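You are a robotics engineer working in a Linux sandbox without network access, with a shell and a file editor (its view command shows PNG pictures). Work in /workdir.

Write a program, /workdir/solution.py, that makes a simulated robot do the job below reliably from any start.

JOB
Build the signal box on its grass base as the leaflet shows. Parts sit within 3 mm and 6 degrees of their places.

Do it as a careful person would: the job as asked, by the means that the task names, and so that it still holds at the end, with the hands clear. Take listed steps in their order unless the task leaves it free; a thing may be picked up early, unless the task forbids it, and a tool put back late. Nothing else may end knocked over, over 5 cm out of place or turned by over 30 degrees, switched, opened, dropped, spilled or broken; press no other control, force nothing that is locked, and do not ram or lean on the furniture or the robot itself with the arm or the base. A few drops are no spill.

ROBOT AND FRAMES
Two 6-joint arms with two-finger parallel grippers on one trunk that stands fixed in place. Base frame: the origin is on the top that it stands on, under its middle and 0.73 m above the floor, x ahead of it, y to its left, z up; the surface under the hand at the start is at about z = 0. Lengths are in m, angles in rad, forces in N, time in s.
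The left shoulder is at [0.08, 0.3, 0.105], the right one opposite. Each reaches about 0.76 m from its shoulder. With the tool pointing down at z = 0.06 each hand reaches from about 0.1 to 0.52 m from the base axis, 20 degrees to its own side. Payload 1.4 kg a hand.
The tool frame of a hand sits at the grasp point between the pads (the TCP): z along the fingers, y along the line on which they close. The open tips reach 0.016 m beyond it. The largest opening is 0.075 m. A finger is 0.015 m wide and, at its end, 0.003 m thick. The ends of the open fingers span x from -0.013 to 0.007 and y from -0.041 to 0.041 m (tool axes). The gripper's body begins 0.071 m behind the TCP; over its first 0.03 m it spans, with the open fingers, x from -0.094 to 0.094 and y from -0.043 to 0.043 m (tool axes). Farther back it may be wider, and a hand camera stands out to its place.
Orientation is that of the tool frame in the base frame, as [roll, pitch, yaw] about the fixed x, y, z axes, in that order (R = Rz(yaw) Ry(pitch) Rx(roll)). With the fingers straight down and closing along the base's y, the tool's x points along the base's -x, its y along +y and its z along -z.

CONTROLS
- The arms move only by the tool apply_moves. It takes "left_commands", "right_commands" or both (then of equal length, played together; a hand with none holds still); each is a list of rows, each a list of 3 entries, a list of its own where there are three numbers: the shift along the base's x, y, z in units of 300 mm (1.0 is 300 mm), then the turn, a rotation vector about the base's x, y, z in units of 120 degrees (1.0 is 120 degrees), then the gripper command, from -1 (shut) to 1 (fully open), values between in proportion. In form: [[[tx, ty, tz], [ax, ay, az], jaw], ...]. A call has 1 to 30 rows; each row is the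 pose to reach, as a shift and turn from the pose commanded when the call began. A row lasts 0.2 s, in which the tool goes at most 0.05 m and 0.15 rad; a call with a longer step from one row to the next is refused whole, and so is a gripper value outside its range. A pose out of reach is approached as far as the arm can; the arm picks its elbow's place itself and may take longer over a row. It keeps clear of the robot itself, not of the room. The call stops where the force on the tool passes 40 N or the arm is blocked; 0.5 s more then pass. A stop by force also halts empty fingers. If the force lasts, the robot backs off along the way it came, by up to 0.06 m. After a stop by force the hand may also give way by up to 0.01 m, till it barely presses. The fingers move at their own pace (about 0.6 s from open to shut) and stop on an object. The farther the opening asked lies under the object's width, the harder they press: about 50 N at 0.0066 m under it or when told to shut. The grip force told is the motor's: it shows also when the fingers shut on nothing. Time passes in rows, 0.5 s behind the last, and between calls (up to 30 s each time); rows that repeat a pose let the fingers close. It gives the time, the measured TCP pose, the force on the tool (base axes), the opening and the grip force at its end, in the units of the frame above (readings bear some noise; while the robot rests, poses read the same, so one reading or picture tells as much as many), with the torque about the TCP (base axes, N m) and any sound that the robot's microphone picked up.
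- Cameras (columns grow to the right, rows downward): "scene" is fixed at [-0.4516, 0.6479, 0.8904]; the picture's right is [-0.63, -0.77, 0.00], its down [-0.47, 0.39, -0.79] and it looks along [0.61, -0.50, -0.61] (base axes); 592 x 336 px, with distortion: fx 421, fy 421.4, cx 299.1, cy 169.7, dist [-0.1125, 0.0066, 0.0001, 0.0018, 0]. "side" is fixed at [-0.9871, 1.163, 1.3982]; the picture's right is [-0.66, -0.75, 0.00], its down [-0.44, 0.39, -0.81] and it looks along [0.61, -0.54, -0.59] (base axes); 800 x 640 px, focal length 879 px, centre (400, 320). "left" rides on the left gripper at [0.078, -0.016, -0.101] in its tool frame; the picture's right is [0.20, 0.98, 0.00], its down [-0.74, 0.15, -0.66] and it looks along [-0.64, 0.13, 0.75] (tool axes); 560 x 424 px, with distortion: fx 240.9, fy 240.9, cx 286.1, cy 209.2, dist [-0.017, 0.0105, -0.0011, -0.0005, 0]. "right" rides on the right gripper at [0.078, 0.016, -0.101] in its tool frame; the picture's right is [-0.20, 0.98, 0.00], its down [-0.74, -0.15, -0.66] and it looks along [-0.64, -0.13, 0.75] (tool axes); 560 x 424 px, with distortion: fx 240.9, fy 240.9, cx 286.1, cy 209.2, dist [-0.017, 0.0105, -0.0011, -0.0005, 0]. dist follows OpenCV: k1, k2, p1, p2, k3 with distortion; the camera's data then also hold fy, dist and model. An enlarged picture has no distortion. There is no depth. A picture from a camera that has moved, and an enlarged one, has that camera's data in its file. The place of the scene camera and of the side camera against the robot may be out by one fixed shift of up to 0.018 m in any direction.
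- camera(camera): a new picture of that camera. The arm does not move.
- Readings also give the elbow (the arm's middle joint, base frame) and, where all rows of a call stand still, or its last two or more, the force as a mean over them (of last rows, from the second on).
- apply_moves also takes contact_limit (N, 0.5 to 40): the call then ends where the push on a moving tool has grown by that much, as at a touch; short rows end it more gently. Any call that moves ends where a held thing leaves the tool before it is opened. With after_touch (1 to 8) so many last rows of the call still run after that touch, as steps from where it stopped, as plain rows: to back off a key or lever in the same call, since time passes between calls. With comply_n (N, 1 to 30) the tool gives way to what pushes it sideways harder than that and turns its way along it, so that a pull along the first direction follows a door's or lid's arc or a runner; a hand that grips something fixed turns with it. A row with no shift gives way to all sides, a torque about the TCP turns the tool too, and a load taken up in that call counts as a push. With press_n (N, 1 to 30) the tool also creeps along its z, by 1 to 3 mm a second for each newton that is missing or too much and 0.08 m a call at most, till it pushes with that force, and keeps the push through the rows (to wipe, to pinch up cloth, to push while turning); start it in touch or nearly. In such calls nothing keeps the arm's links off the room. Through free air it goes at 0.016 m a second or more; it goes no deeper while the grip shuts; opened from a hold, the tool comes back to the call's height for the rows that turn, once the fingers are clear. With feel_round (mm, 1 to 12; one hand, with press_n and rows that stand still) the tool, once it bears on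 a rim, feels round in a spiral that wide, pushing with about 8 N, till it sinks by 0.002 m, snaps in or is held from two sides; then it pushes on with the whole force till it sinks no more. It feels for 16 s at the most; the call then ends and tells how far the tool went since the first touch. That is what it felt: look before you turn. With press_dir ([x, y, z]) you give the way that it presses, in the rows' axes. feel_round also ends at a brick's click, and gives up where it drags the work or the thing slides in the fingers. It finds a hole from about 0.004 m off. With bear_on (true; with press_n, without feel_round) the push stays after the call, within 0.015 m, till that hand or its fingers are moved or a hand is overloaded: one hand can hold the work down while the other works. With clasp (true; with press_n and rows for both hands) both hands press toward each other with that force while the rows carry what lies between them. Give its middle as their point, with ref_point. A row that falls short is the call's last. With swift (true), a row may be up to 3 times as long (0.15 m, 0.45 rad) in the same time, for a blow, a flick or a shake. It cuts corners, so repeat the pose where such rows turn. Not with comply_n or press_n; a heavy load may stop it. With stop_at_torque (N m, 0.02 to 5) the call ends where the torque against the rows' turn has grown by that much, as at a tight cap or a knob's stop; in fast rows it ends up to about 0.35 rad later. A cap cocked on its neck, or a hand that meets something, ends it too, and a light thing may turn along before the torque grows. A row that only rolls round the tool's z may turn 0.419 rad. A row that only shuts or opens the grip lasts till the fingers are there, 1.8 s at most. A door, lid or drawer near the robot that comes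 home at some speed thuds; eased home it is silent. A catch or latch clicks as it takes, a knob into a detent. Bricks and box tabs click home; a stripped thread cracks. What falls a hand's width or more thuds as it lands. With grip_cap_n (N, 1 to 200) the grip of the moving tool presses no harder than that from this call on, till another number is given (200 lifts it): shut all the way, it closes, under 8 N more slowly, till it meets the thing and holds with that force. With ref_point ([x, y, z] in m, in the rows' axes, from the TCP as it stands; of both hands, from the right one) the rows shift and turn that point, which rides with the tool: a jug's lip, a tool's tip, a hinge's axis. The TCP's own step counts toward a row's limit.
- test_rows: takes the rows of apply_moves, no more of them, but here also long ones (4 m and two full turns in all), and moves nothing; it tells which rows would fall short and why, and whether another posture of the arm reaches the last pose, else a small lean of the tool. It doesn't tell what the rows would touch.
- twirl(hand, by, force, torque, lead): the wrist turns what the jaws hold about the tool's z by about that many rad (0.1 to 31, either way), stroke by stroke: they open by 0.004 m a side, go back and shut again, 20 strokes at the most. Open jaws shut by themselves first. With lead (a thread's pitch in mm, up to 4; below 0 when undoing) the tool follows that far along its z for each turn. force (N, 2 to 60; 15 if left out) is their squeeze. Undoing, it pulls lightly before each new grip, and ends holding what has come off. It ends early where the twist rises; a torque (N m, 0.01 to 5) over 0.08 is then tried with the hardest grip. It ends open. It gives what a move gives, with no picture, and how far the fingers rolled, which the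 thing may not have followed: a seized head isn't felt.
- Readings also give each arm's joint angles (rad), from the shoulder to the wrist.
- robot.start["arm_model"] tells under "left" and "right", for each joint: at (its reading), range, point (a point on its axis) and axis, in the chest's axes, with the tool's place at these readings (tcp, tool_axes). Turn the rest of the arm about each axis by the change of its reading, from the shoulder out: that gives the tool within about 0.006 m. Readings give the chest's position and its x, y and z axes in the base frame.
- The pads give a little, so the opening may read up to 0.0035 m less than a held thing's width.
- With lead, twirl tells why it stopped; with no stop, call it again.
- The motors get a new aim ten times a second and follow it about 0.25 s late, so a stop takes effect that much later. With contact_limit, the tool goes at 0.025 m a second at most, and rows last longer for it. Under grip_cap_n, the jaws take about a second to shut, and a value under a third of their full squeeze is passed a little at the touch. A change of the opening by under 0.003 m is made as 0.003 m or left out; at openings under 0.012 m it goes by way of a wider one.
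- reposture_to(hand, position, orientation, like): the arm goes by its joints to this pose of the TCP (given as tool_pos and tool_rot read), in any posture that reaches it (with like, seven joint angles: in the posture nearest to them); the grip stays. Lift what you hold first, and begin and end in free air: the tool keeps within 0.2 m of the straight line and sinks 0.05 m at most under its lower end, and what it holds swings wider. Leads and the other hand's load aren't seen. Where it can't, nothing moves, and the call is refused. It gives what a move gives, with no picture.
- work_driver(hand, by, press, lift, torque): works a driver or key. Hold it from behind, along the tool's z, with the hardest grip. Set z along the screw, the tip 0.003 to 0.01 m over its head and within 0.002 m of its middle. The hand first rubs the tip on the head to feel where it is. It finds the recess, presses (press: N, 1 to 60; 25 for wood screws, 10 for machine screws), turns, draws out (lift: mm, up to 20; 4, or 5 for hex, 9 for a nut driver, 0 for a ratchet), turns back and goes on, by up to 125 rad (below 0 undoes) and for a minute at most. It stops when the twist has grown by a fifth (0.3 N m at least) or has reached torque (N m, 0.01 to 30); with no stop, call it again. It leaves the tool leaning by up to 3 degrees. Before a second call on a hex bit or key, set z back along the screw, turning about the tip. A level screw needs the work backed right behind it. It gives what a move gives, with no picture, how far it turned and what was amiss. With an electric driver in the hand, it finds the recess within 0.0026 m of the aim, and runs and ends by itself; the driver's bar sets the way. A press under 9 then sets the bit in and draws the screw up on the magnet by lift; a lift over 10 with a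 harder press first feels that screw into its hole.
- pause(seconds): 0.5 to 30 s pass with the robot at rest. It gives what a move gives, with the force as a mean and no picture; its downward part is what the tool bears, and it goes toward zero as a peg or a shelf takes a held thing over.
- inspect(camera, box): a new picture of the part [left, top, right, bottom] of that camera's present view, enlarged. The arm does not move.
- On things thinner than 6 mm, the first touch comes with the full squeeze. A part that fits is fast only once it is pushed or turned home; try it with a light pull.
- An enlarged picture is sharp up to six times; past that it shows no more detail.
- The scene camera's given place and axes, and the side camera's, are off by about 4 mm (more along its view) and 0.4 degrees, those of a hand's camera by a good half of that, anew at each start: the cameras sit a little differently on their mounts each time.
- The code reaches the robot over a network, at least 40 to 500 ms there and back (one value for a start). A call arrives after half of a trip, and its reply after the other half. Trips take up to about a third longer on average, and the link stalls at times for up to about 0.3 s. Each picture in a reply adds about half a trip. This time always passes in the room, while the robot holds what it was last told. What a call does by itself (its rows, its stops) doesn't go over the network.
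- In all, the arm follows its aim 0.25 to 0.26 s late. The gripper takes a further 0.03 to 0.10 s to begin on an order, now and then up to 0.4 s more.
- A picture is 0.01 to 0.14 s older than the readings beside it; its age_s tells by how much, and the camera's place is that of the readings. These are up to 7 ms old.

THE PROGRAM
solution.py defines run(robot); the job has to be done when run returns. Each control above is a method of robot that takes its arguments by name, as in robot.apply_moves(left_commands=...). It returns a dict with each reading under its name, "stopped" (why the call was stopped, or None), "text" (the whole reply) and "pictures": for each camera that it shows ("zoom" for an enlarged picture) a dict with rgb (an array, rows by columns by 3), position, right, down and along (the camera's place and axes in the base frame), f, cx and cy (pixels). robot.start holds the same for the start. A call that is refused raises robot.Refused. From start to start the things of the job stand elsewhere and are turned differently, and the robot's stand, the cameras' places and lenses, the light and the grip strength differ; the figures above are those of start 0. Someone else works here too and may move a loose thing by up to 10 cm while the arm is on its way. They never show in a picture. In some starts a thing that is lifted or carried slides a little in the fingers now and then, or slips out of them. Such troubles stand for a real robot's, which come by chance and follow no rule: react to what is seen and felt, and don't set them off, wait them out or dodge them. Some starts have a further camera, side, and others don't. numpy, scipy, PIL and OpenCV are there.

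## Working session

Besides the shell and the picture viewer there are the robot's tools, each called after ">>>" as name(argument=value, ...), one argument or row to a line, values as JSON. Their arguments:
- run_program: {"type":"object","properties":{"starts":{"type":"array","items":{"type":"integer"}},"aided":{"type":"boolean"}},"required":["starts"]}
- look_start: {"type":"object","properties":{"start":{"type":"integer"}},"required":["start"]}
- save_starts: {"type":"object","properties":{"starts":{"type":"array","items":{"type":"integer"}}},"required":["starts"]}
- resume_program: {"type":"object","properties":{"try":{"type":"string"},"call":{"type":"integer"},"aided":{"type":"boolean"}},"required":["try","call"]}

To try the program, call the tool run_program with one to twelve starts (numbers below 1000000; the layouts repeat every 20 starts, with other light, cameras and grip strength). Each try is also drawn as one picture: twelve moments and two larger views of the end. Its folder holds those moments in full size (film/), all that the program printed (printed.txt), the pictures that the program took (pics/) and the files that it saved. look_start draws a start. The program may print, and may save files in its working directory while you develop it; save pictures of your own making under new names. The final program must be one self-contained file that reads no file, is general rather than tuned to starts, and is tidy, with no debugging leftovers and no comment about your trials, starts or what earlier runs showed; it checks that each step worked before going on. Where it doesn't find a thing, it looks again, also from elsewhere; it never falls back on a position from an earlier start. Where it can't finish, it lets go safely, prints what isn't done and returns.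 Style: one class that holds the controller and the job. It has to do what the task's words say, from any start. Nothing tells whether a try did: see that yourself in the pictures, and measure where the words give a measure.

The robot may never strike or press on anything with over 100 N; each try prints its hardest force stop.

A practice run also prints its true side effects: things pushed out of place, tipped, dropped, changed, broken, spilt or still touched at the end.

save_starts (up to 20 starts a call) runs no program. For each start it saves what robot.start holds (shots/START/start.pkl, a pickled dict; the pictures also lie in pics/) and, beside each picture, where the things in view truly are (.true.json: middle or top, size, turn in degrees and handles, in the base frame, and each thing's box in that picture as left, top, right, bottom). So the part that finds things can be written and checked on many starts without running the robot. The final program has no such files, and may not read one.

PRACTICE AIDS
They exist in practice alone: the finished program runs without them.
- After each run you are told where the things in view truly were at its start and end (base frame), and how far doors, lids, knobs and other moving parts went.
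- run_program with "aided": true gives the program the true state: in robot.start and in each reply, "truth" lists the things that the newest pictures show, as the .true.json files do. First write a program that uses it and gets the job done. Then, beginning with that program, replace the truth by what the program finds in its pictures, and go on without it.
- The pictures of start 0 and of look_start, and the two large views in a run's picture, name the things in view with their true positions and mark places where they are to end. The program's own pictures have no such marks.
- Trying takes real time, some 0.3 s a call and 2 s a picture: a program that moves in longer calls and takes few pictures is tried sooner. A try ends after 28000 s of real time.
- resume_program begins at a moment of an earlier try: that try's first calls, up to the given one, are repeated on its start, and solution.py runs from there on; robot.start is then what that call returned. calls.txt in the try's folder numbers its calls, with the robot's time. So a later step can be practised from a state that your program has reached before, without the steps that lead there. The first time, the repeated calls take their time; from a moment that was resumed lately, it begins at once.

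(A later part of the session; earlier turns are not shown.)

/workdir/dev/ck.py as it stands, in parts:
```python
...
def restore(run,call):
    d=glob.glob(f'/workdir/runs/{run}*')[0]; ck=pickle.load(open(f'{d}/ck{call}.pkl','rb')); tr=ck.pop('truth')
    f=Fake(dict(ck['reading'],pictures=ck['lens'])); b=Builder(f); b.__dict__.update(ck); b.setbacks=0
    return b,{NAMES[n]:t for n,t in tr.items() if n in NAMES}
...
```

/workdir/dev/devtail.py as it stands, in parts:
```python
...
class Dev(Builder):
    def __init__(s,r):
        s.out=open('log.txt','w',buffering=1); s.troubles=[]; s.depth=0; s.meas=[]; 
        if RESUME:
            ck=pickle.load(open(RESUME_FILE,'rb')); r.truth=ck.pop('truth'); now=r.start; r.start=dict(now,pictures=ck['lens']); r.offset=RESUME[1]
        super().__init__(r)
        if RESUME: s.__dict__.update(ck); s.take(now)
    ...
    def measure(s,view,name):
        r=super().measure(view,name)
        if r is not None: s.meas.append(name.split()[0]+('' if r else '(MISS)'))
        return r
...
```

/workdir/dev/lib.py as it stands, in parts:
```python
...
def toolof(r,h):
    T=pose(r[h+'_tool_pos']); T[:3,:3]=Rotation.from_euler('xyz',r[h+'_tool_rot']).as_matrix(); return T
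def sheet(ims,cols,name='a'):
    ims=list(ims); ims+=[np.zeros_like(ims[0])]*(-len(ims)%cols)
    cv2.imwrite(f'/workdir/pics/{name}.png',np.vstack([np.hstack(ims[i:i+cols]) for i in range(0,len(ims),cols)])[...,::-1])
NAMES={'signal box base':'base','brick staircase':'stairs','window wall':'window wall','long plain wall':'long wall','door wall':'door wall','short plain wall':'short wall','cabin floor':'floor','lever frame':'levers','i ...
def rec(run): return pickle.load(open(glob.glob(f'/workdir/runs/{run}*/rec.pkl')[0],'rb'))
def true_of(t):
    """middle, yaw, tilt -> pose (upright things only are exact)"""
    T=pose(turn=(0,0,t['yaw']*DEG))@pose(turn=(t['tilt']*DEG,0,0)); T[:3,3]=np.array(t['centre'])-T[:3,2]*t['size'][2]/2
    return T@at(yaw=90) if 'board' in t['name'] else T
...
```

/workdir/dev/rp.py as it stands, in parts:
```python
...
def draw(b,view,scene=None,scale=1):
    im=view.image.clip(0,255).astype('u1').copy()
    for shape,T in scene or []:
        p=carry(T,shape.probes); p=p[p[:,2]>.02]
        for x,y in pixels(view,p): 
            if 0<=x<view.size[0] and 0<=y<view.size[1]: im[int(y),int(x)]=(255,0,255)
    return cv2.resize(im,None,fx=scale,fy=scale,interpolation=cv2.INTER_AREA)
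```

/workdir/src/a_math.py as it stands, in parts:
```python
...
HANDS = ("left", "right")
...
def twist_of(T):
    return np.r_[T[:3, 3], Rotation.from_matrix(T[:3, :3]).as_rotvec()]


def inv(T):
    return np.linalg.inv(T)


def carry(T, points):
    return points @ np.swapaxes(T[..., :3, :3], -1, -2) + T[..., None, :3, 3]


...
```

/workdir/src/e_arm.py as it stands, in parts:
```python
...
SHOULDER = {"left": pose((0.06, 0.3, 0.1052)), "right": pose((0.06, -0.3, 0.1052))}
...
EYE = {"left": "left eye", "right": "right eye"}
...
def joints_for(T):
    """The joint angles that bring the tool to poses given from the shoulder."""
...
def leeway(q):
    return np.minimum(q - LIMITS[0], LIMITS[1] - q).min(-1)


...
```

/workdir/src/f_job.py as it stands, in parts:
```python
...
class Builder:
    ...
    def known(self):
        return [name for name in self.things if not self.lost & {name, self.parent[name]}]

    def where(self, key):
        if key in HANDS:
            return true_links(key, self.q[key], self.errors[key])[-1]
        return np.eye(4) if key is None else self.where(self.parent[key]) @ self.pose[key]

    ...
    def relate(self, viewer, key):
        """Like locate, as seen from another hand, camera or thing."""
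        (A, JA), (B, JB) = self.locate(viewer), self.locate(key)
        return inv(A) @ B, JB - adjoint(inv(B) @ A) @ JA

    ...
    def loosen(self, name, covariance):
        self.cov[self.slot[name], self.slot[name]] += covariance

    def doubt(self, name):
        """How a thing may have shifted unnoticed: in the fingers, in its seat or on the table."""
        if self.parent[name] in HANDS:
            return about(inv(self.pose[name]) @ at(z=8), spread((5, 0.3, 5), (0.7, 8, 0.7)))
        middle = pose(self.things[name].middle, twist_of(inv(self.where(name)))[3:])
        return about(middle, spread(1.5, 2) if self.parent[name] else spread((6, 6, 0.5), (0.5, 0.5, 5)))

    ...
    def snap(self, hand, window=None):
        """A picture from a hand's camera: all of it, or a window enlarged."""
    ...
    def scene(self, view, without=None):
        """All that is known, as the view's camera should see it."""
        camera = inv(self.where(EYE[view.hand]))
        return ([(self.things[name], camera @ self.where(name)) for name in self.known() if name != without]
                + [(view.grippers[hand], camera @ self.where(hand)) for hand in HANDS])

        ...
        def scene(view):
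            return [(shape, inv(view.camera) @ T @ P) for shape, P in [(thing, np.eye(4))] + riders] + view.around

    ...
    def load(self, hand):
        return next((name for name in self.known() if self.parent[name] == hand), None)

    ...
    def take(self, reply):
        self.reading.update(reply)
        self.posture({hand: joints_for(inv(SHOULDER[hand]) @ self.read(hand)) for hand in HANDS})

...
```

```bash
cd /workdir/runs && grep -n -A60 'fit door' 020_start47/log.txt | cut -c1-210 | head -120
```

```text
132:225 > fit door wall
133-225 > plan door wall
134-225 plan door wall left cost 1.0 seat [-2. 0. 38.] dir [0.38 0. -0.92] w 0.005 0.1s
135-225 > pick door wall
136-237 settle 6 0.8
137-239 reach z 51.3 [0. -1.1 -0.1] F [-0.5 0.4 0.7] op 19.1
138-240 reach z 46.3 [1.2 0.2 0.5] F [-0.3 -0.6 0.9] op 19.1
139-242 reach z 86.7 [1.7 -0.8 -4.3] F [1. -0.7 -0.9] op 4.0
140-242 > plan door wall
141-242 plan door wall left cost 1.2 seat [-1. 0. 39.] dir [0.38 0. -0.92] w 0.005 0.0s
142-242 > put door wall
143-249 obs r zoom base door floor(MISS) stove
144-249 rel Pbo Pbo [-1.9 -9.6 84.8] [0.3 1.5 0.2] err [7.3 3.1 6.8] tilt 0
145-252 settle 3 0.6
146-254 rel Pbo Pbo [-3.5 -1.9 61.8] [-0.5 -0.8 -0.5] err [10.5 1.6 11.8] tilt 2
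147-257 settle 3 0.6
148-258 reach z 87.8 [0.8 -0.1 -0.7] F [0.6 0.8 0.1] op 4.0
149-259 reach z 72.1 [0.2 -0.7 0.9] F [1. -0.3 1.3] op 4.0
150-260 reach z 58.0 [-0.7 0.3 -1.] F [-0.1 -0.4 0.3] op 4.0
151-261 reach z 42.0 [-0.6 0.3 13.4] F [0. 0. 4.9] op 4.0 stopped in row 6 (left hand): the force
152-263 rel Pbo bo [7.4 -0.6 7.] [0.7 -3.7 0.9] err [10.5 12.4 7.] tilt 1
153-264 reach z 45.3 [5.8 -2.7 9.2] F [0.2 0.5 3.6] op 4.0 stopped in row 9 (left hand): the force
154-266 obs r zoom base door(MISS)
155-266 rel Pbo bo [8.2 1.6 7.8] [0.6 -5.1 1.1] err [9.5 11.9 7.7] tilt 0
156-267 reach z 43.8 [7.4 -1.1 11.6] F [-0.1 -0.3 3.3] op 4.0 stopped in row 8 (left hand): the force
157-269 rel Pbo Pbo [-5.1 1.6 11.8] [0.6 2. 0.8] err [8.9 0.7 11.8] tilt 1
158-270 reach z 42.0 [-2.2 2.5 12.9] F [-0.8 1.5 -0.1] op 4.0 stopped in row 7 (left hand): the force
159-272 rel Pbo bo [-3.7 1.6 9.5] [-0. 0.8 2.3] err [8.5 1.5 9.5] tilt 1
160-273 reach z 42.5 [-2.9 2.7 12.7] F [0.5 0.1 3.1] op 4.0 stopped in row 6 (left hand): the force
161-275 rel Pbo Pbo [-4.3 1.7 9.3] [-0. 0.2 0.9] err [8.4 0.7 9.3] tilt 1
162-276 reach z 42.8 [-3. 3.1 12.5] F [0.7 -1.6 6.3] op 4.0 stopped in row 8 (left hand): the force
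163-278 rel Pbo bo [-3.3 2.2 9.3] [-0.8 -0.4 0.8] err [6.6 1. 9.3] tilt 1
164-278 !! the door wall doesn't go in
165-278 > recover
166-279 reach z 115.4 [-0.5 0.4 -5.2] F [-0.3 0.2 -1.] op 4.0
167-279 > refind floor
168-279 study [0.26 0.17 0.01] 0.11
169-289 study [0.26 0.17 0.01] 0.11
170-295 search floor 0.67 [-6. -9. -0. -0. 0.]
171-295 > seek
172-295 > plan door wall
173-295 !! no way to take the door wall to its place
174-295 > recover
175-295 > plan door wall
176-295 !! no way to take the door wall to its place
177-295 > recover
178-295 > plan door wall
179-295 !! no way to take the door wall to its place
180-295 > recover
181-295 > plan door wall
182-295 !! no way to take the door wall to its place
183-295 > recover
184-295 > plan door wall
185-295 !! no way to take the door wall to its place
186-295 > recover
187-295 > plan door wall
188-295 !! no way to take the door wall to its place
189-295 > recover
190-295 > plan door wall
191-295 !! no way to take the door wall to its place
192-295 > recover
```

```bash
cd /workdir/runs && for r in 41 46 47 72; do echo == $r; grep -E 'search|study|panel|seek' 020_start$r/log.txt | grep -v '> seek' | cut -d' ' -f2- | sed 's/search //' | tr '\n' ';' | cut -c1-1800; echo; done
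```

```text
== 41
base 0.92 [-7. -2. -6. 1. 0.];panel leaflet [8. -5.] 0;base 0.89 [1. -1. -0. -1. 0.];roof 0.9 [-0. -2. 2. -0. 0.];cabin 0.75 [-0. -3. 2. -0. 0.];floor 0.79 [0. 2. 1. -0. 0.];window wall 0.86 [1. 1. 1. -0. 0.];long wall 0.8 [1. 1. 1. 0. 1.];stairs 0.93 [-2. -3. 3. -0. 0.];door wall 0.82 [1. 0. 1. -0. 0.];short wall 0.8 [2. -0. 0. -0. 0.];levers 0.76 [0. 0. 2. -0. 0.];chimney 0.52 [-1. -3. 1. -2. 0.];butt 0.66 [-2. -3. 2. -7. 0.];stove 0.54 [0. 1. 1. -3. 0.];panel wall board [0. 1.] 0;panel roof board [-1. -3.] 0;chimney 0.68 [-1. -3. 1. -2. 0.];stove 0.67 [0. 1. 2. -0. 0.];

== 46
base 0.83 [-8. 14. -5. 1. 0.];panel leaflet [14. -5.] -2;base 0.91 [2. 0. -0. -0. 0.];roof 0.93 [4. -1. 1. 0. 0.];cabin 0.82 [3. -1. 1. -0. 0.];floor 0.84 [4. 2. 3. 0. 0.];window wall 0.86 [5. 2. 2. 0. 1.];long wall 0.85 [5. 2. 1. 1. 1.];stairs 0.96 [4. -2. 2. 0. 0.];door wall 0.69 [4. 1. 2. -0. 1.];short wall 0.83 [5. 0. 0. 0. 0.];levers 0.84 [3. 0. 2. 0. 0.];chimney 0.72 [3. -2. 4. -0. -0.];butt 0.83 [3. -2. 1. 5. -0.];stove 0.8 [3. 1. 2. -5. 0.];panel wall board [4. 1.] 0;panel roof board [3. -2.] 0;

== 47
base 0.92 [-12. 11. -9. -2. 0.];panel leaflet [-1. -12.] 0;base 0.91 [-7. -7. -0. 0. 0.];roof 0.2 [33. 998. -5. 37. 0.];cabin 0.06 [-125. 924. 8. -166. 90.];floor 0.79 [-7. -5. 0. -0. 0.];window wall 0.85 [-6. -6. 1. -0. 1.];long wall 0.9 [-7. -6. 1. -0. 0.];stairs 0.25 [11. 576. -23. -162. 90.];door wall 0.78 [-6. -7. -0. -0. 1.];short wall 0.84 [-6. -7. -0. -0. 0.];levers 0.73 [-7. -7. 1. -0. 0.];chimney 0.79 [-7. -10. 1. 0. -0.];butt 0.13 [319. 675. 17. -2. 0.];stove 0.8 [-8. -6. 0. -1. 0.];panel wall board [-7. -6.] 0;roof 0.89 [-11. -9. 2. -0. 0.];cabin 0.81 [-10. -10. 2. 0. 0.];stairs 0.73 [-7. -16. 3. -0. 0.];panel roof board [-10. -9.] 0;butt 0.4 [-1. 38. 14. -1.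 90.];study [0.11 -0.43 0.03] 0.04;butt 0.81 [-9. -6. 6. -7. 1.];study [0.26 0.17 0.01] 0.11;study [0.26 0.17 0.01] 0.11;floor 0.67 [-6. -9. -0. -0. 0.];

== 72
base 0.91 [2. 6. -5. -2. 0.];panel leaflet [-5. 2.] 1;base 0.9 [-10. 0. -0. 0. 0.];roof 0.93 [-8. -1. 1. 0. 0.];cabin 0.79 [-8. 1. 1. 1. 0.];floor 0.78 [-14. 2. 0. 0. 0.];window wall 0.9 [-14. 4. 1. -0. 1.];long wall 0.88 [-13. 4. 1. -0. 1.];stairs 0.24 [-64. 989. -36. 1. 90.];door wall 0.77 [-12. 3. -0. 0. 0.];short wall 0.75 [-11. 3. -1. -0. 0.];levers 0.78 [-13. 3. 2. 0. 0.];chimney 0.74 [-7. -1. 0. 1. 1.];butt 0.23 [312. 797. 0. 7. -0.];stove 0.8 [-14. 1. 1. -0. 0.];panel wall board [-14. 4.] 0;stairs 0.95 [-7. -0. 2. 1. 0.];panel roof board [-9. -0.] 1;butt 0.21 [297. 805. 17. -1. -0.];study [0.4 0.15 0.02] 0.07;study [0.52 -0.03 0.02] 0.07;butt 0.08 [61. 709. 3. 7. -90.];study [0.21 0.18 0.02] 0.07;study [0.53 0.08 0.02] 0.07;butt 0.13 [208. 769. 21. -6. -90.];study [0.1 -0.18 0.02] 0.07;study [0.51 -0.14 0.02] 0.07;butt 0.19 [211. 785. 14. 1. -90.];study [0.35 -0.25 0.02] 0.07;study [0.15 -0.27 0.02] 0.07;butt 0.06 [306. 797. -0. -0. -0.];study [0.44 0.26 0.02] 0.07;study [0.1 0.24 0.02] 0.07;butt 0.03 [-127. 223. 4. 4. -0.];study [0.16 -0.38 0.02] 0.07;study [0.39 -0.42 0.02] 0.07;butt 0.73 [-8. 0. 2. 0. -0.];study [0.23 -0.04 0.] 0.11;study [0.23 -0.04 0.] 0.11;base 0.9 [-10. 0. 1. 1. 0.];study [0.21 0.17 0.01] 0.11;study [0.21 0.17 0.01] 0.11;stove 0.84 [-11. 0. 2. -2. 1.];study [0.38 0.29 0.01] 0.11;study [0.38 0.29 0.01] 0.11;window wall 0.86 [-13. 3. 1. -0. 1.];
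```

```bash
cd /workdir/dev && cat t28.py t32.py; sed -n 236,262p ../runs/020_start47/calls.txt | cut -c1-150; ls ../runs/020_start47/pics | sed -n 1,400p | tr '\n' ' ' | cut -c1-2500
```

```text
from rp import *
ims=[]
for run,name in [a.split(':') for a in sys.argv[1:]]:
    b,tr=surveyed(run); b.uncover(b.views); T=true_of(tr[name]); P=carry(T,b.kit[name].box); sc=[]
    for v in b.views:
        px=pixels(v,carry(inv(v.camera),P)); ok=within(v,px)&v.free[pixel_index(v,px)]; sc.append(ok.mean()/norm(v.camera[:3,3]-T[:3,3]))
    print(run,name,np.sort(sc)[::-1][:6])
    for i in np.argsort(sc)[::-1][:3]:
        v=b.views[i]; im=draw(b,v,[(b.kit[name].solid,inv(v.camera)@T)]); m=~v.free.reshape(im.shape[:2]); im[m]=im[m]//2+np.uint8([0,0,100]); ims.append(cv2.resize(im,(420,315),interpolation=cv2.INTER_AREA))
sheet(ims,3)
from lib import *
run,name=sys.argv[1:3]; R=rec(run); last=None
for i,(n,k,r) in enumerate(R['log']):
    for t in r.get('truth',[]):
        if NAMES.get(t['name'])==name and int(sys.argv[3])<=i+1<=int(sys.argv[4]):
            x=(t['centre'],t['yaw'],t['tilt'])
            if x!=last: print(i+1,*x); last=x
    if n=='apply_moves' and int(sys.argv[3])<=i+1<=int(sys.argv[4]) and len(sys.argv)>5:
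        h=[h for h in HANDS if h+'_commands' in k][0]; print(i+1,h,len(k[h+'_commands']),r[h+'_tool_pos'],r[h+'_opening'],r['time'],r['stopped'],r.get('sound'))
236 594.2 s apply_moves
237 597.4 s apply_moves
238 597.7 s inspect
239 600.4 s apply_moves
240 601.9 s apply_moves
241 603.5 s apply_moves
242 606.6 s apply_moves
243 611.2 s apply_moves
244 611.6 s camera
245 612.5 s inspect
246 623.7 s apply_moves
247 627.1 s apply_moves
248 627.4 s inspect
249 628.1 s inspect
250 632.3 s apply_moves
251 635.8 s apply_moves
252 638.8 s apply_moves
253 639.1 s inspect
254 640.0 s inspect
255 643.2 s apply_moves
256 646.0 s apply_moves
257 649.3 s apply_moves
258 652.9 s apply_moves
259 656.6 s apply_moves
260 660.1 s apply_moves
261 662.0 s apply_moves
262 662.3 s inspect
000_left.json 000_left.png 000_right.json 000_right.png 000_scene.json 000_scene.png 000_side.json 000_side.png 005_zoom.json 005_zoom.png 006_zoom.json 006_zoom.png 010_zoom.json 010_zoom.png 011_zoom.json 011_zoom.png 013_zoom.json 013_zoom.png 014_zoom.json 014_zoom.png 018_zoom.json 018_zoom.png 019_zoom.json 019_zoom.png 023_zoom.json 023_zoom.png 024_zoom.json 024_zoom.png 027_zoom.json 027_zoom.png 028_zoom.json 028_zoom.png 031_zoom.json 031_zoom.png 032_zoom.json 032_zoom.png 035_zoom.json 035_zoom.png 036_zoom.json 036_zoom.png 041_zoom.json 041_zoom.png 042_zoom.json 042_zoom.png 046_zoom.json 046_zoom.png 047_zoom.json 047_zoom.png 050_zoom.json 050_zoom.png 051_zoom.json 051_zoom.png 053_zoom.json 053_zoom.png 054_zoom.json 054_zoom.png 057_zoom.json 057_zoom.png 058_zoom.json 058_zoom.png 061_zoom.json 061_zoom.png 062_zoom.json 062_zoom.png 065_zoom.json 065_zoom.png 066_zoom.json 066_zoom.png 069_zoom.json 069_zoom.png 070_zoom.json 070_zoom.png 074_zoom.json 074_zoom.png 076_zoom.json 076_zoom.png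 079_right.json 079_right.png 080_zoom.json 080_zoom.png 082_zoom.json 082_zoom.png 091_right.json 091_right.png 092_zoom.json 092_zoom.png 094_zoom.json 094_zoom.png 095_zoom.json 095_zoom.png 098_zoom.json 098_zoom.png 099_zoom.json 099_zoom.png 101_zoom.json 101_zoom.png 102_zoom.json 102_zoom.png 106_zoom.json 106_zoom.png 107_zoom.json 107_zoom.png 112_right.json 112_right.png 113_zoom.json 113_zoom.png 116_zoom.json 116_zoom.png 124_right.json 124_right.png 125_zoom.json 125_zoom.png 128_zoom.json 128_zoom.png 129_zoom.json 129_zoom.png 135_zoom.json 135_zoom.png 136_zoom.json 136_zoom.png 140_zoom.json 140_zoom.png 141_zoom.json 141_zoom.png 144_zoom.json 144_zoom.png 145_zoom.json 145_zoom.png 150_right.json 150_right.png 151_zoom.json 151_zoom.png 154_zoom.json 154_zoom.png 161_right.json 161_right.png 162_zoom.json 162_zoom.png 166_zoom.json 166_zoom.png 167_zoom.json 167_zoom.png 170_zoom.json 170_zoom.png 171_zoom.json 171_zoom.png 178_zoom.json 178_zoom.png 179_zoom.json 179_zoom.png 182_zoom.json 182_zoom.png 183_zoom.json 183_zoom.png 187_left.json 187_left.png 188_zoom.json 188_zoom.png 192_zoom.json 192_zoom.png 200_left.json 200_left.png 201_zoom.json 201_zoom.png 203_zoom.json 203_zoom.png 204_zoom.json 204_zoom.png 209_zoom.json 209_zoom.png 210_zoom.json 210_zoom.png 219_zoom.json 219_zoom.png 220_zoom.json 220_zoom.png 223_zoom.json 223_zoom.png 224_zoom.json 224_zoom.png 227_right.json 227_right.png 228_zoom.json 228_zoom.pn
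```

```bash
cd /workdir/dev && python3 t32.py 020_start47 'door wall' 225 278 1 | cut -c1-120 | head -70; cat > mo.py <<'EOF'
import sys,cv2,glob,numpy as np
run=sys.argv[1]; d=glob.glob(f'/workdir/runs/{run}*')[0]; ims=[]
for c in sys.argv[2:]:
    im=cv2.resize(cv2.imread(glob.glob(f'{d}/pics/{int(c):03d}_*.png')[0]),(480,362),interpolation=cv2.INTER_AREA); cv2.putText(im,c,(4,20),0,.7,(255,255,0),2); ims.append(im)
n=3 if len(ims)!=4 else 2; ims+=[ims[0]*0]*(-len(ims)%n)
cv2.imwrite('/workdir/pics/a.png',np.vstack([np.hstack(ims[i:i+n]) for i in range(0,len(ims),n)]))
EOF
python3 mo.py 020_start47 238 245 248 249 253 254
```

```text
225 [0.414, 0.093, 0.035] 0.0 0
226 right 19 [0.3115, -0.3253, 0.2325] 0.014 551.9 None None
227 left 30 [0.1272, 0.2868, 0.2091] 0.045 557.2 None None
228 left 30 [0.1264, 0.2859, 0.2093] 0.045 558.2 None None
229 left 3 [0.1266, 0.2865, 0.2082] 0.045 559.6 None None
232 left 30 [0.1574, 0.2663, 0.1934] 0.0191 567.8 None None
233 left 30 [0.2345, 0.2125, 0.1584] 0.0191 574.7 None None
234 left 30 [0.3256, 0.1487, 0.1171] 0.0191 581.6 None None
235 left 30 [0.4008, 0.1, 0.0887] 0.0191 588.4 None None
236 left 25 [0.409, 0.0932, 0.0707] 0.0191 594.2 None None
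237 left 12 [0.4122, 0.0917, 0.0713] 0.0191 597.4 None None
239 left 8 [0.4129, 0.0908, 0.0523] 0.0191 600.4 None None
240 left 4 [0.414, 0.0921, 0.0479] 0.0191 601.9 None None
241 left 3 [0.414, 0.0922, 0.0479] 0.004 603.5 None None
242 [0.416, 0.093, 0.07] 0.0 0
242 left 11 [0.4159, 0.0917, 0.0837] 0.004 606.6 None None
243 [0.282, -0.082, 0.121] -21.0 0
243 left 19 [0.2858, -0.0829, 0.1374] 0.004 611.2 None None
246 [0.283, -0.082, 0.121] -21.0 0
246 right 30 [0.0876, -0.2694, 0.2416] 0.014 623.7 None None
247 right 24 [0.1406, -0.1959, 0.2279] 0.014 627.1 None None
250 [0.283, -0.07, 0.091] -21.0 1
250 left 14 [0.2857, -0.0712, 0.1078] 0.004 632.3 None None
251 [0.286, -0.071, 0.095] -21.0 2
251 left 13 [0.2883, -0.073, 0.1114] 0.004 635.8 None None
252 [0.286, -0.071, 0.093] -21.0 2
252 left 11 [0.2867, -0.0735, 0.1098] 0.004 638.8 None None
255 [0.286, -0.071, 0.094] -21.0 1
255 left 10 [0.2884, -0.072, 0.1096] 0.004 643.2 None None
256 [0.285, -0.069, 0.088] -21.0 1
256 left 10 [0.2856, -0.0717, 0.1043] 0.004 646.0 None None
257 [0.286, -0.071, 0.091] -21.0 1
257 left 12 [0.2883, -0.0722, 0.1066] 0.004 649.3 None None
258 [0.286, -0.071, 0.075] -21.0 1
258 left 14 [0.2884, -0.0721, 0.0909] 0.004 652.9 None None
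259 [0.286, -0.071, 0.061] -21.0 1
259 left 14 [0.2877, -0.0728, 0.0768] 0.004 656.6 None None
260 [0.285, -0.069, 0.045] -21.0 1
260 left 14 [0.2866, -0.0719, 0.0608] 0.004 660.1 None None
261 [0.285, -0.07, 0.043] -21.0 1
261 left 14 [0.2867, -0.0719, 0.0592] 0.004 662.0 stopped in row 6 (left hand): the force on the tool changed by as much
264 [0.286, -0.069, 0.043] -20.0 0
264 left 12 [0.2876, -0.0715, 0.0582] 0.004 666.1 stopped in row 9 (left hand): the force on the tool changed by as much
267 [0.287, -0.07, 0.043] -21.0 1
267 left 12 [0.2893, -0.0717, 0.0589] 0.004 670.2 stopped in row 8 (left hand): the force on the tool changed by as much
270 left 13 [0.2898, -0.0717, 0.0584] 0.004 674.1 stopped in row 7 (left hand): the force on the tool changed by as much
273 left 12 [0.2885, -0.0723, 0.0587] 0.004 677.5 stopped in row 6 (left hand): the force on the tool changed by as much
276 [0.287, -0.071, 0.043] -22.0 1
276 left 12 [0.2885, -0.0725, 0.0587] 0.004 681.4 stopped in row 8 (left hand): the force on the tool changed by as muchTraceback (most recent call last):
  File "/workdir/dev/mo.py", line 4, in <module>
    im=cv2.resize(cv2.imread(glob.glob(f'{d}/pics/{int(c):03d}_*.png')[0]),(480,362),interpolation=cv2.INTER_AREA); cv2.putText(im,c,(4,20),0,.7,(255,255,0),2); ims.append(im)
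                             ~~~~~~~~~~~~~~~~~~~~~~~~~~~~~~~~~~~~~~~~~^^^
IndexError: list index out of range
```

```bash
cd /workdir/dev && cat > mo.py <<'EOF'
from lib import *
R=rec(sys.argv[1]); ims=[]; off=int(os.environ.get('OFF',0))
for c in sys.argv[2:]:
    im=cv2.resize(list(R['log'][int(c)-1-off][2]['pictures'].values())[0]['rgb'],(480,362),interpolation=cv2.INTER_AREA); cv2.putText(im,c,(4,20),0,.7,(0,255,255),2); ims.append(im)
sheet(ims,3 if len(ims)!=4 else 2)
EOF
python3 mo.py 020_start47 238 245 248 249 253 254 && echo ok
```

```text
ok
```

View /workdir/pics/a.png

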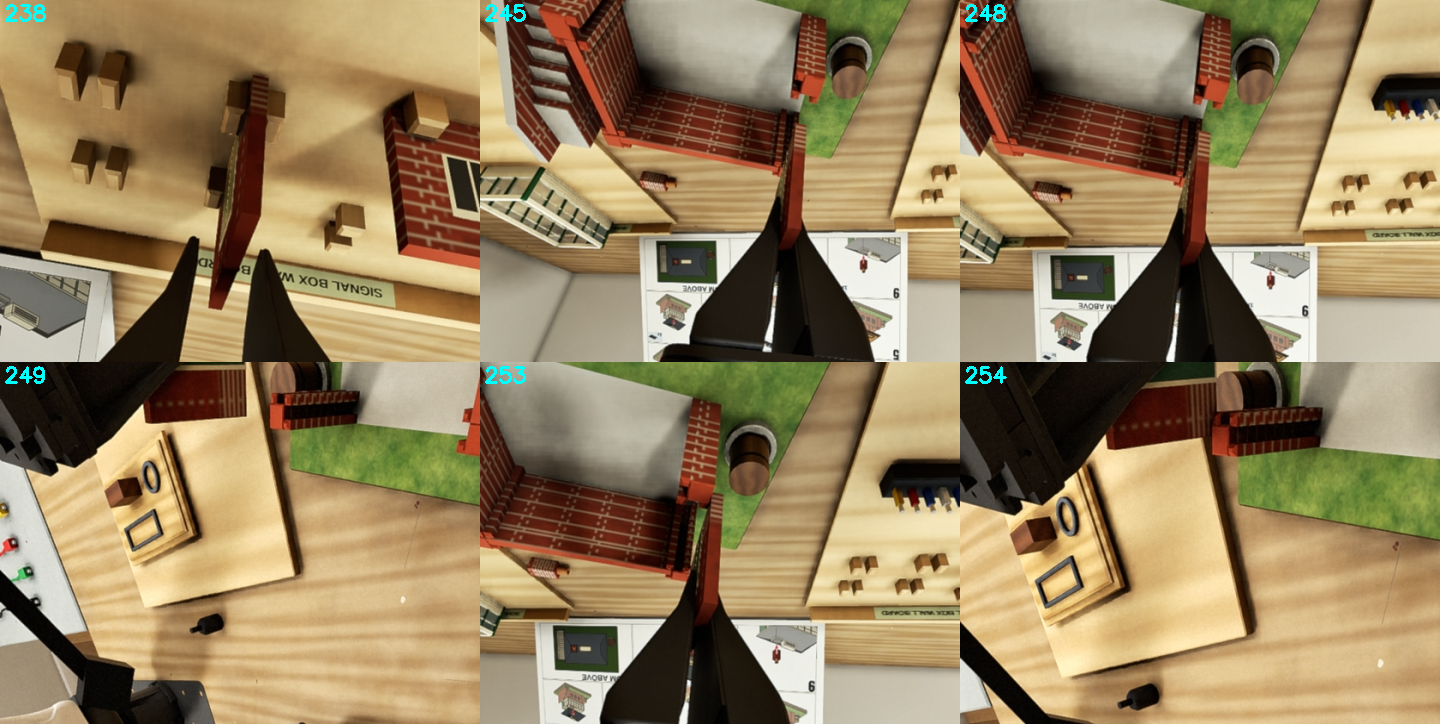

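```bash
cd /workdir/dev && cat > rm.py <<'EOF'
# replay measurements: rm.py run ckcall lastcall [draw calls...]
from ck import *
from rp import draw
run,c0,c1=sys.argv[1],int(sys.argv[2]),int(sys.argv[3]); b,tr=restore(run,c0); R=rec(run); off=int(os.environ.get('OFF',0)); ims=[]; show=list(map(int,sys.argv[4:]))
A=align; last={}
def align(view,scene,prior,rng):
    f=A(view,scene,prior,rng); last.setdefault('fits',[]).append(None if f is None else '%.2f/%d'%(f.quality,f.edge.contrast.sum())); return f
import lib; lib.align=align
for h in HANDS:
    if b.load(h): b.loosen(b.load(h),.04*b.doubt(b.load(h)))
for i in range(c0,c1):
    n,k,r=R['log'][i-off]
    for t in r.get('truth',[]):
        if t['name'] in NAMES: tr[NAMES[t['name']]]=t
    if n=='apply_moves': b.take(r); continue
    h=k['camera']; b.robot.camera=b.robot.inspect=lambda **k:r
    v=b.snap(h,k.get('box')); print(i+1,h,k.get('box'),'q',b.q[h]); before=b.scene(v)
    for name in filter(b.kit.__contains__,b.known()):
        last.clear(); T0=b.relate(EYE[h],name)[0]; L=b.loosen; lo=[]; b.loosen=lambda *a:(lo.append(1),L(*a)); t=b.measure(v,name); b.loosen=L
        if last:
            d=twist_of(inv(T0)@b.relate(EYE[h],name)[0]); e=[(carry(inv(b.where('base'))@b.where(x),b.kit[x].middle[None])[0]-(inv(true_of(tr['base']))@np.r_[tr[x]['centre'],1])[:3])*1000 for x in map(b.load,HANDS) if x]
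            print('   ',name,t,last['fits'],'step',(d[:3]*1000).round(1),np.degrees(d[3:]).round(1),'LOOSE'*len(lo),'held err',*np.round(e,1))
    if i+1 in show: ims+=[cv2.resize(draw(b,v,[(s.solid,T) for s,T in sc if hasattr(s,'solid')]),(640,484)) for sc in (before,b.scene(v))]
if ims: sheet(ims,2)
EOF
python3 rm.py 020_start47 242 254 249 2>&1 | tail -50 | cut -c1-170
```

```text
244 left None q [-1.09  0.54  0.85  1.43  0.27 -0.57]
    base True ['0.85/255'] step [-1.2  1.3 -0.2] [0.1 0.1 0.2]  held err [-1.6  1.8  0.3]
    butt True ['0.52/108', '0.52/109'] step [ 0.1  0.  -0. ] [ 0. -0.  0.]  held err [-1.6  1.8  0.4]
    stairs True ['0.97/234'] step [-0.1  0.2 -0.1] [-0.  0.  0.]  held err [-1.5  1.7  0.4]
    short wall True ['0.89/96'] step [ 0.   0.  -0.1] [-0.  0.  0.]  held err [-1.5  1.7  0.5]
    long wall True ['0.94/136'] step [0.1 0.  0. ] [ 0.  -0.2  0. ]  held err [-1.5  1.7  0.5]
    door wall True ['0.73/95'] step [ 0.7 -0.   0.4] [ 0.1 -0.3 -0. ]  held err [-1.4  2.3  0.9]
    window wall True ['0.58/27', '0.55/25'] step [-0. -0. -0.] [ 0.  0. -0.]  held err [-1.4  2.3  0.9]
    levers True ['0.86/173'] step [-0.2  0.1 -0.3] [0.  0.1 0. ]  held err [-1.5  2.3  1. ]
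    cabin True ['0.85/679'] step [-0.2 -0.  -0.2] [ 0.  0. -0.]  held err [-1.5  2.3  1. ]
    chimney True ['0.77/40'] step [-0. -0.  0.] [-0.  0.  0.]  held err [-1.5  2.3  1. ]
245 left [20, 0, 440, 318] q [-1.09  0.54  0.85  1.43  0.27 -0.57]
    base True ['0.90/258'] step [-0.1  0.1 -0. ] [-0. -0.  0.]  held err [-1.4  2.2  1. ]
    butt None ['0.49/145', '0.54/145'] step [-0.  0.  0.] [ 0. -0.  0.]  held err [-1.4  2.2  1. ]
    stairs True ['0.97/279'] step [-0.  0.  0.] [-0. -0.  0.]  held err [-1.4  2.2  1. ]
    short wall True ['0.93/128'] step [ 0. -0. -0.] [-0.  0.  0.]  held err [-1.4  2.2  1. ]
    long wall True ['0.95/202'] step [-0.   0.1 -0. ] [ 0.1 -0.   0. ]  held err [-1.4  2.2  1. ]
    door wall True ['0.87/126'] step [-0.3  0.  -0.1] [0.  0.3 0.1]  held err [-1.4  2.   0.9]
    cabin True ['0.83/656'] step [-0.1 -0.  -0.2] [ 0.  0. -0.]  held err [-1.4  2.   0.9]
    chimney True ['0.73/58'] step [-0. -0.  0.] [-0. -0.  0.]  held err [-1.4  2.   0.9]
248 left [100, 0, 496, 300] q [-1.09  0.54  0.85  1.43  0.27 -0.57]
    base True ['0.88/254'] step [0. 0. 0.] [-0.  0.  0.]  held err [-1.2  1.4  0.5]
    butt None ['0.46/153', '0.57/151'] step [ 0. -0. -0.] [-0. -0. -0.]  held err [-1.2  1.4  0.5]
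    stairs True ['0.83/31'] step [ 0. -0.  0.] [ 0. -0. -0.]  held err [-1.3  1.4  0.5]
    short wall True ['0.91/121'] step [ 0.  -0.1  0. ] [-0.  0. -0.]  held err [-1.3  1.4  0.5]
    long wall True ['0.91/214'] step [-0.  0. -0.] [ 0. -0.  0.]  held err [-1.3  1.4  0.5]
    door wall True ['0.89/137'] step [-0.1  0.  -0. ] [0.  0.1 0. ]  held err [-1.3  1.3  0.4]
    levers True ['0.84/122'] step [-0.1  0.1 -0.1] [ 0. -0.  0.]  held err [-1.3  1.3  0.5]
    cabin True ['0.74/179'] step [-0.2 -0.1 -0.1] [-0.  0. -0.]  held err [-1.3  1.3  0.5]
    chimney True ['0.72/61'] step [ 0. -0.  0.] [ 0. -0.  0.]  held err [-1.3  1.3  0.5]
249 right [155, 0, 380, 170] q [-1.08 -0.84  1.93  2.7   0.55  2.1 ]
    base True ['0.00/67', '0.54/222'] step [-15.5 -29.1   1.5] [-2.   0.9 -0.6] LOOSE held err [10.4 23.6  0.4]
    butt None ['0.42/65', '0.17/89'] step [ 0. -0.  0.] [-0. -0. -0.]  held err [10.4 23.6  0.4]
    door wall True ['0.00/65', '0.60/95'] step [-16.9   0.5   8.5] [0.2 5.4 0. ] LOOSE held err [10.   9.   8.2]
    floor False ['0.06/113', '0.15/108'] step [0. 0. 0.] [-0. -0.  0.]  held err [10.   9.   8.2]
    stove True ['0.00/42', '0.59/37'] step [-14.9 -38.7   5.9] [-0.7  0.2  0.5] LOOSE held err [7.4 8.2 5.7]
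253 left [105, 0, 503, 301] q [-1.08  0.46  1.08  1.25  0.29 -0.55]
    base True ['0.04/219', '0.75/241'] step [ 9.9 19.4  1.4] [0.5 0.1 0.5] LOOSE held err [ -1.  -10.4   4.7]
    butt True ['0.58/153', '0.57/158'] step [ 0.2  0.  -0. ] [ 0.  -0.   0.1]  held err [ -1.1 -10.3   4.7]
    short wall True ['0.90/35'] step [-0.1 -0.1  0.3] [-0.1 -0.  -0. ]  held err [ -1.1 -10.2   4.6]
    long wall True ['0.82/234'] step [-0.   0.3 -0. ] [ 0.2 -0.1  0. ]  held err [ -1.  -10.2   4.7]
    door wall True ['0.76/170'] step [ 2.5 -1.   2. ] [-0.5 -0.3  1.2]  held err [-0.3 -7.8  6.6]
    levers True ['0.82/155'] step [-0.3  0.4 -0.6] [0.1 0.  0. ]  held err [-0.3 -7.9  6.7]
    cabin True ['0.71/71'] step [-0.7 -0.4  0.1] [-0.   0.  -0.1]  held err [-0.3 -7.9  6.8]
    chimney True ['0.71/62'] step [ 0.2 -0.1 -0.1] [ 0. -0.  0.]  held err [-0.3 -7.9  6.8]
254 right [184, 0, 364, 136] q [-0.99 -0.85  1.93  2.67  0.59  2.18]
    base True ['0.00/93', '0.71/218'] step [-10.7 -27.6  -0.5] [-3.2  0.1  0.9] LOOSE held err [ 9.7 13.6  6.9]
    butt True ['0.51/98', '0.53/99'] step [ 0.2  0.  -0.1] [-0.  -0.   0.1]  held err [ 9.6 13.6  6.9]
    door wall True ['0.11/50', '0.58/150'] step [-11.9   0.3   3.9] [0.  0.1 0. ] LOOSE held err [ 9.3  1.7 10.7]
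    stove None ['0.32/21', None] step [ 0.  0. -0.] [ 0. -0. -0.]  held err [ 9.3  1.7 10.7]
```

```bash
cd /workdir/dev && cat > t37.py <<'EOF'
from lib import *
R=rec('020_start47')
for i in range(243,256):
    n,k,r=R['log'][i]
    if n=='apply_moves': print(i+1,r['right_joint angles'],joints_for(inv(SHOULDER['right'])@toolof(r,'right')),r['time'],r['text'][:0])
print(R['log'][245][2]['text'][:900]); print(R['log'][246][2]['text'][:900])
# mismatch statistics over all runs
for d in sorted(glob.glob('/workdir/runs/020*'))+sorted(glob.glob('/workdir/runs/018*')):
    R=rec(os.path.basename(d)); bad=[]; near=9
    for i,(n,k,r) in enumerate(R['log']):
        if n=='apply_moves':
            for h in HANDS:
                q=np.delete(r[h+'_joint angles'],2); m=joints_for(inv(SHOULDER[h])@toolof(r,h)); 
                e=np.abs(np.abs(q[[0,4,5]])-np.abs(m[[0,4,5]])).max()
                if e>.1 or leeway(m)<-.05: bad.append((i+1,h[0]))
    print(d[-11:],len(bad),bad[:4])
EOF
python3 t37.py 2>&1 | tail -50 | cut -c1-900
```

```text
left_joint angles: [1.086, 0.541, 0.0, 1.087, 1.194, 1.841, 0.569]
left_elbow: [0.1331, 0.1621, 0.331]
right_tool_pos: [0.0876, -0.2694, 0.2416]
right_tool_rot: [-2.304, 0.934, -0.586]
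right_ft_force: [-0.4, 0.3, 0.2]
right_torque: [0.05, 0.04, 0.0]
right_opening: 0.014
right_gripper_force: 0.0
right_joint angles: [1.681, -1.478, 0.0, 1.988, 1.473, 1.635, -0.475]
right_elbow: [0.0871, -0.541, 0.1291]
right joints allow a turn about the tool's z of: [0.698, -0.349]
chest position: [-0.0001, 0.0, 0.1049]
chest axes: [[1.0, 0.0, 0.0], [0.0, 1.0, 0.0], [0.0, 0.0, 1.0]]
time: 627.1
left_tool_pos: [0.2862, -0.0829, 0.137]
left_tool_rot: [3.091, 0.412, 2.658]
left_ft_force: [0.5, 0.3, -0.8]
left_torque: [0.0, 0.05, 0.02]
left_opening: 0.004
left_gripper_force: 59.3
left_joint angles: [1.086, 0.541, 0.0, 1.087, 1.194, 1.841, 0.569]
left_elbow: [0.1331, 0.1621, 0.331]
right_tool_pos: [0.1406, -0.1959, 0.2279]
right_tool_rot: [-2.311, -0.044, -0.271]
right_ft_force: [1.0, -0.7, -0.5]
right_torque: [0.02, 0.0, 0.01]
right_opening: 0.014
right_gripper_force: 0.1
right_joint angles: [2.093, -1.138, 0.0, 2.143, 1.503, 2.15, -0.991]
right_elbow: [0.1701, -0.4899, 0.216]
right hand out of reach, approached as far as the arm can: row 12 (row 12: joint 4 at its end (1 is at the shoulder); short by 0.006 m and 0.035 rad)
right joints allow a turn about the tool's z of: [0.0, 0.0]
chest position: [-0.0001, 0.0, 0.1049]
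chest axes: [[1.0, 0.0, 0.0], [0.0, 1.0, 0.0], [0
020_start41 312 [(1, 'l'), (1, 'r'), (2, 'l'), (2, 'r')]
020_start46 551 [(1, 'l'), (1, 'r'), (2, 'l'), (2, 'r')]
020_start47 363 [(1, 'l'), (1, 'r'), (2, 'l'), (2, 'r')]
020_start72 814 [(1, 'l'), (1, 'r'), (2, 'l'), (2, 'r')]
018_start41 92 [(1, 'l'), (1, 'r'), (2, 'l'), (2, 'r')]
018_start44 553 [(1, 'l'), (1, 'r'), (2, 'l'), (2, 'r')]
018_start45 664 [(1, 'l'), (1, 'r'), (2, 'l'), (2, 'r')]
018_start46 46 [(1, 'l'), (1, 'r'), (2, 'l'), (2, 'r')]
018_start47 54 [(1, 'l'), (1, 'r'), (2, 'l'), (2, 'r')]
018_start49 450 [(1, 'l'), (1, 'r'), (2, 'l'), (2, 'r')]
018_start50 517 [(1, 'l'), (1, 'r'), (2, 'l'), (2, 'r')]
018_start51 578 [(1, 'l'), (1, 'r'), (2, 'l'), (2, 'r')]
018_start53 166 [(1, 'l'), (1, 'r'), (2, 'l'), (2, 'r')]
018_start54 496 [(1, 'l'), (1, 'r'), (2, 'l'), (2, 'r')]
018_start55 58 [(1, 'l'), (1, 'r'), (2, 'l'), (2, 'r')]
018_start57 46 [(1, 'l'), (1, 'r'), (2, 'l'), (2, 'r')]
```

```bash
cd /workdir/runs && awk '/> plan butt/{f=1} f' 020_start72/log.txt | head -105 | cut -c1-170
```

```text
144 > plan butt
144 !! no way to take the butt to its place
144 > recover
144 > plan butt
144 plan butt right cost 10.0 spot [0. 13. 5.] dir [0. -0.79 0.61] w 0.0194 5.7s
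144 > pick butt
146 obs r wide butt(MISS)
148 settle 1 0.7
150 reach z 29.5 [-0.6 -1.1 0.2] F [0.4 -0.6 0.1] op 32.9
151 reach z 24.5 [-1.3 0.3 0.4] F [-0.1 1.1 7.3] op 32.9
153 reach z 65.2 [3.1 -0.8 -2.] F [0.4 -0.7 -1.1] op 18.3
153 > plan butt
153 !! no way to take the butt to its place
153 > recover
154 reach z 123.1 [-1. 0.6 -0.2] F [0.4 -0.6 -1.3] op 18.3
154 > plan butt
154 plan butt right cost 14.5 spot [-1. 13. 5.] dir [-0. -0.79 0.61] w 0.0194 3.1s
154 > put butt
162 rel P Pbo [-81.1 -121.2 -64.1] [0.3 -0.1 3.4] err [-1. -1.6 1.1] tilt 179
164 settle 2 1.3
166 rel - P [-84. -123.6 5.1] [0.1 -0.1 3.9] err [-1.1 -1. 1.9] tilt 179
168 settle 2 0.5
169 reach z 26.1 [2.3 -0.3 4.6] F [-0.2 0.2 2.] op 18.3 stopped in row 7 (right hand): the force
171 rel - P [-81. -124. 6.2] [0.8 0. 4.4] err [-1.7 -1.4 1.8] tilt 179
173 reach z 72.1 [0.2 -1. -6.5] F [0.1 -0.8 -0.7] op 25.4
175 rel P P [-80.6 -123.9 6.3] [0.2 -0.5 4.1] err [-1.4 -1.3 1.7] tilt 180
175 > plan butt
175 plan butt left cost 1.1 seat [-1. -1. 1.] dir [0. 0. 1.] w 0.0194 2.7s
175 > pick butt
182 settle 2 0.5
184 reach z 39.6 [-0.1 -0.1 0.6] F [-0.6 0.6 0.5] op 32.9
185 reach z 34.6 [-0.5 0.3 0.7] F [-0.3 -0.4 0.6] op 32.9
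187 reach z 75.0 [1.2 -0.7 -2.4] F [0.5 0.1 0.] op 18.3
187 > plan butt
187 plan butt left cost 0.0 seat [-1. -1. 1.] dir [-0. -0. 1.] w 0.0194 0.0s
187 > put butt
193 rel Pbo Pbo [-2.3 1. -71.1] [0.1 -0. -0.1] err [-1.1 -0.5 1.1] tilt 180
196 settle 3 1.3
198 rel Pbo bo [-0.8 -0.3 -7.9] [0.1 -0.3 -0.2] err [-0.3 0.7 -0.1] tilt 180
200 settle 2 0.3
201 reach z 39.5 [0.3 0.7 9.] F [-0.6 -0.1 2.2] op 18.3 stopped in row 6 (left hand): the force
202 FEEL [1.18 0.59 -0.89] None time: 615.6 left_tool_pos: [0.2778, 0.0169, 0.0479] left_tool_rot: [3.107, 0.038, 0.546] left_ft_force: [-3.7, 2.9, 5.5] left_mean force: 
203 reach z 39.5 [0.6 1.5 8.7] F [-1.9 -0.8 3.6] op 18.3 stopped in row 3 (left hand): the force
205 rel Pbo bo [-1.3 -1.2 -5.4] [-0.9 -2.1 -0.] err [-0.8 -0.2 0.4] tilt 178
206 settle 1 1.0
208 rel Pbo bo [-0.5 -0.4 -9.2] [0.1 -0.1 -0.1] err [-0.1 -0.4 0.2] tilt 180
209 reach z 39.5 [0.7 1.6 8.6] F [-1.4 1.5 -0.5] op 18.3 stopped in row 7 (left hand): the force
210 FEEL [0.85 1.29 -0.13] None time: 642.2 left_tool_pos: [0.2785, 0.0178, 0.0494] left_tool_rot: [3.068, 0.054, 0.543] left_ft_force: [-1.7, -2.6, 6.3] left_mean force:
211 reach z 39.5 [0.6 2.4 8.6] F [-1.4 0.8 1.8] op 18.3 stopped in row 5 (left hand): the force
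213 rel Pbo bo [-1.8 -1.2 -5.4] [-0.4 0.2 0.1] err [-1.9 0.6 0.4] tilt 179
214 settle 1 1.0
216 rel Pbo bo [-0.4 -0.7 -8.8] [-0.4 0.2 0.2] err [0.2 0.6 -0.2] tilt 179
219 settle 3 0.6
220 reach z 39.5 [0.2 1.4 8.7] F [0.9 1.3 1.] op 18.3 stopped in row 6 (left hand): the force
221 FEEL [1.19 -0.15 -0.44] None time: 678.2 left_tool_pos: [0.2782, 0.0162, 0.0483] left_tool_rot: [3.103, 0.035, 0.538] left_ft_force: [-2.9, 1.5, 5.6] left_mean force:
222 reach z 39.5 [0.8 1.5 8.3] F [-0.7 1.2 -0.2] op 18.3 stopped in row 4 (left hand): the force
224 rel Pbo bo [-1.2 -1.3 -5.2] [-0.8 -1.9 0.2] err [-1.1 0.1 0.2] tilt 178
225 settle 1 0.6
227 rel Pbo bo [-0.6 -1.1 -8.9] [-0.1 -0.3 0.] err [-0.4 0.8 -0.1] tilt 180
230 settle 3 0.8
231 reach z 39.5 [-0.1 0.9 8.7] F [-0.7 0.6 0.7] op 18.3 stopped in row 6 (left hand): the force
232 FEEL [1.54 0.85 -0.7] None time: 713.6 left_tool_pos: [0.2787, 0.0164, 0.0487] left_tool_rot: [3.073, 0.029, 0.531] left_ft_force: [-2.1, -0.1, 6.6] left_mean force: 
233 reach z 39.5 [1.1 1.6 8.2] F [-0.8 -0.2 3.7] op 18.3 stopped in row 6 (left hand): the force
235 rel Pbo bo [-1.4 -1.7 -5.1] [0.3 -0.6 0.5] err [-1.5 0.6 0.1] tilt 179
236 settle 1 0.8
238 rel Pbo Pbo [-0.4 -1.1 -9.6] [0.1 -0.4 0.4] err [-1.7 0.9 -0.4] tilt 180
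240 settle 2 0.8
241 reach z 39.4 [0.1 1.1 8.6] F [-0.4 0.1 2.9] op 18.3 stopped in row 7 (left hand): the force
242 FEEL [0.66 0.17 -0.21] None time: 746.6 left_tool_pos: [0.2783, 0.016, 0.0486] left_tool_rot: [3.095, 0.033, 0.55] left_ft_force: [-3.1, 2.2, 1.9] left_mean force: [-
243 reach z 39.4 [0.3 1.6 8.9] F [-1.3 0.2 0.7] op 18.3 stopped in row 3 (left hand): the force
245 rel Pbo bo [-1.6 -1. -5.3] [-0.6 -1.6 -0.7] err [-1.9 0.4 0.3] tilt 178
247 settle 2 0.9
249 rel Pbo bo [-0.4 -0.8 -11.4] [0.3 -0.2 -0.] err [-0.1 0.8 0.4] tilt 180
251 settle 2 0.4
252 reach z 39.4 [0.3 0.9 8.6] F [-1.3 -0.8 2.4] op 18.3 stopped in row 6 (left hand): the force
253 FEEL [2.25 1.92 -0.19] None time: 781.6 left_tool_pos: [0.2806, 0.0171, 0.0493] left_tool_rot: [3.065, 0.035, 0.512] left_ft_force: [-1.2, 0.0, 7.1] left_mean force: 
254 reach z 39.4 [2.3 2.5 8.6] F [0.1 0.1 2.1] op 18.3 stopped in row 6 (left hand): the force
256 rel Pbo bo [-2.9 -3.2 -5.1] [0.5 -0.4 0.9] err [-0.8 0.7 0.1] tilt 180
256 !! the butt doesn't go in
256 > recover
257 reach z 107.5 [2.3 -1.2 -2.7] F [-0.2 -0.1 -0.8] op 18.3
258 reach z 206.2 [2. 0.4 -0.5] F [-1.1 0.6 0.5] op 25.4
258 > plan butt
258 plan butt left cost 0.0 seat [-1. -3. -0.] dir [-0. 0. 1.] w 0.0194 0.0s
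258 > put butt
266 obs r zoom base(MISS) butt short long door window floor stove levers
266 rel P P [1.7 -4.7 -72.2] [0.1 -0.1 0.6] err [26.8 -71.5 1.2] tilt 179
268 settle 2 1.3
270 obs r zoom base(MISS) butt short floor stove
270 rel P P [-0.4 -1. -6.9] [-0.2 -0.1 0.2] err [28.9 -70.6 0.9] tilt 179
273 settle 3 0.6
274 reach z 39.0 [-0.5 0.9 4.7] F [-1.5 1.6 -0.6] op 18.3 stopped in row 8 (left hand): the force
275 obs l zoom base(MISS) butt
276 obs r zoom base(MISS) floor stove(MISS)
276 !! the base is not where it was
276 > recover
277 reach z 103.6 [1.2 -2.6 -3.1] F [-0.2 0.9 -0.6] op 18.3
278 reach z 184.8 [1.4 0.4 0.2] F [-0.4 0.6 -1.1] op 25.4
278 > refind base
278 study [0.23 -0.04 0.] 0.11
286 study [0.23 -0.04 0.] 0.11
292 search base 0.9 [-10. 0. 1. 1. 0.]
292 > seek
292 > refind stove
292 study [0.21 0.17 0.01] 0.11
```

```bash
cd /workdir/runs && grep -n -B8 -A3 'window wall is not' 020_start72/log.txt | cut -c1-170;  grep -c . 020_start72/log.txt; grep MISS 020_start72/log.txt | cut -c1-150 | head -40
```

```text
177-351 reach z 39.3 [-0.8 -0.1 4.5] F [0.8 1. 3.3] op 21.4 stopped in row 5 (right hand): the force
178-352 obs r zoom base stairs short door window(MISS)
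179-353 rel Pbo Pbo [-202.4 141.9 -15.5] [0.1 0.2 -169.8] err [0.5 1.3 0.5] tilt 0
180-355 reach z 83.6 [2.1 2.2 -2.4] F [0.2 0.5 -1.] op 31.3
181-357 rel Pbo Pbo [-202.7 141.2 -15.5] [-0.7 -0.5 -170.] err [-0.3 1.6 0.5] tilt 0
182-357 > plan stairs
183-357 plan stairs right cost 1.0 seat [0. 18. 48.] dir [0. -0.38 -0.92] w 0.022 0.3s
184-357 > pick stairs
185:363 !! the window wall is not where it was
186-363 > recover
187-364 reach z 157.7 [2.6 1.9 -0.5] F [-1.4 -1.8 -1.3] op 62.3
188-364 > refind window wall
442
146 obs r wide butt(MISS)
266 obs r zoom base(MISS) butt short long door window floor stove levers
270 obs r zoom base(MISS) butt short floor stove
275 obs l zoom base(MISS) butt
276 obs r zoom base(MISS) floor stove(MISS)
317 obs l zoom base butt(MISS) levers
352 obs r zoom base stairs short door window(MISS)
618 obs l zoom base stairs floor stove(MISS)
677 obs r wide base stairs long floor levers(MISS) cabin
678 obs r zoom base stairs short long floor levers(MISS) cabin
680 obs r zoom base stairs short long floor levers(MISS) cabin
693 obs r zoom base stairs short(MISS) long floor stove levers cabin
720 obs r zoom short(MISS) roof
753 obs r zoom roof chimney(MISS)
754 obs l zoom roof chimney(MISS)
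```

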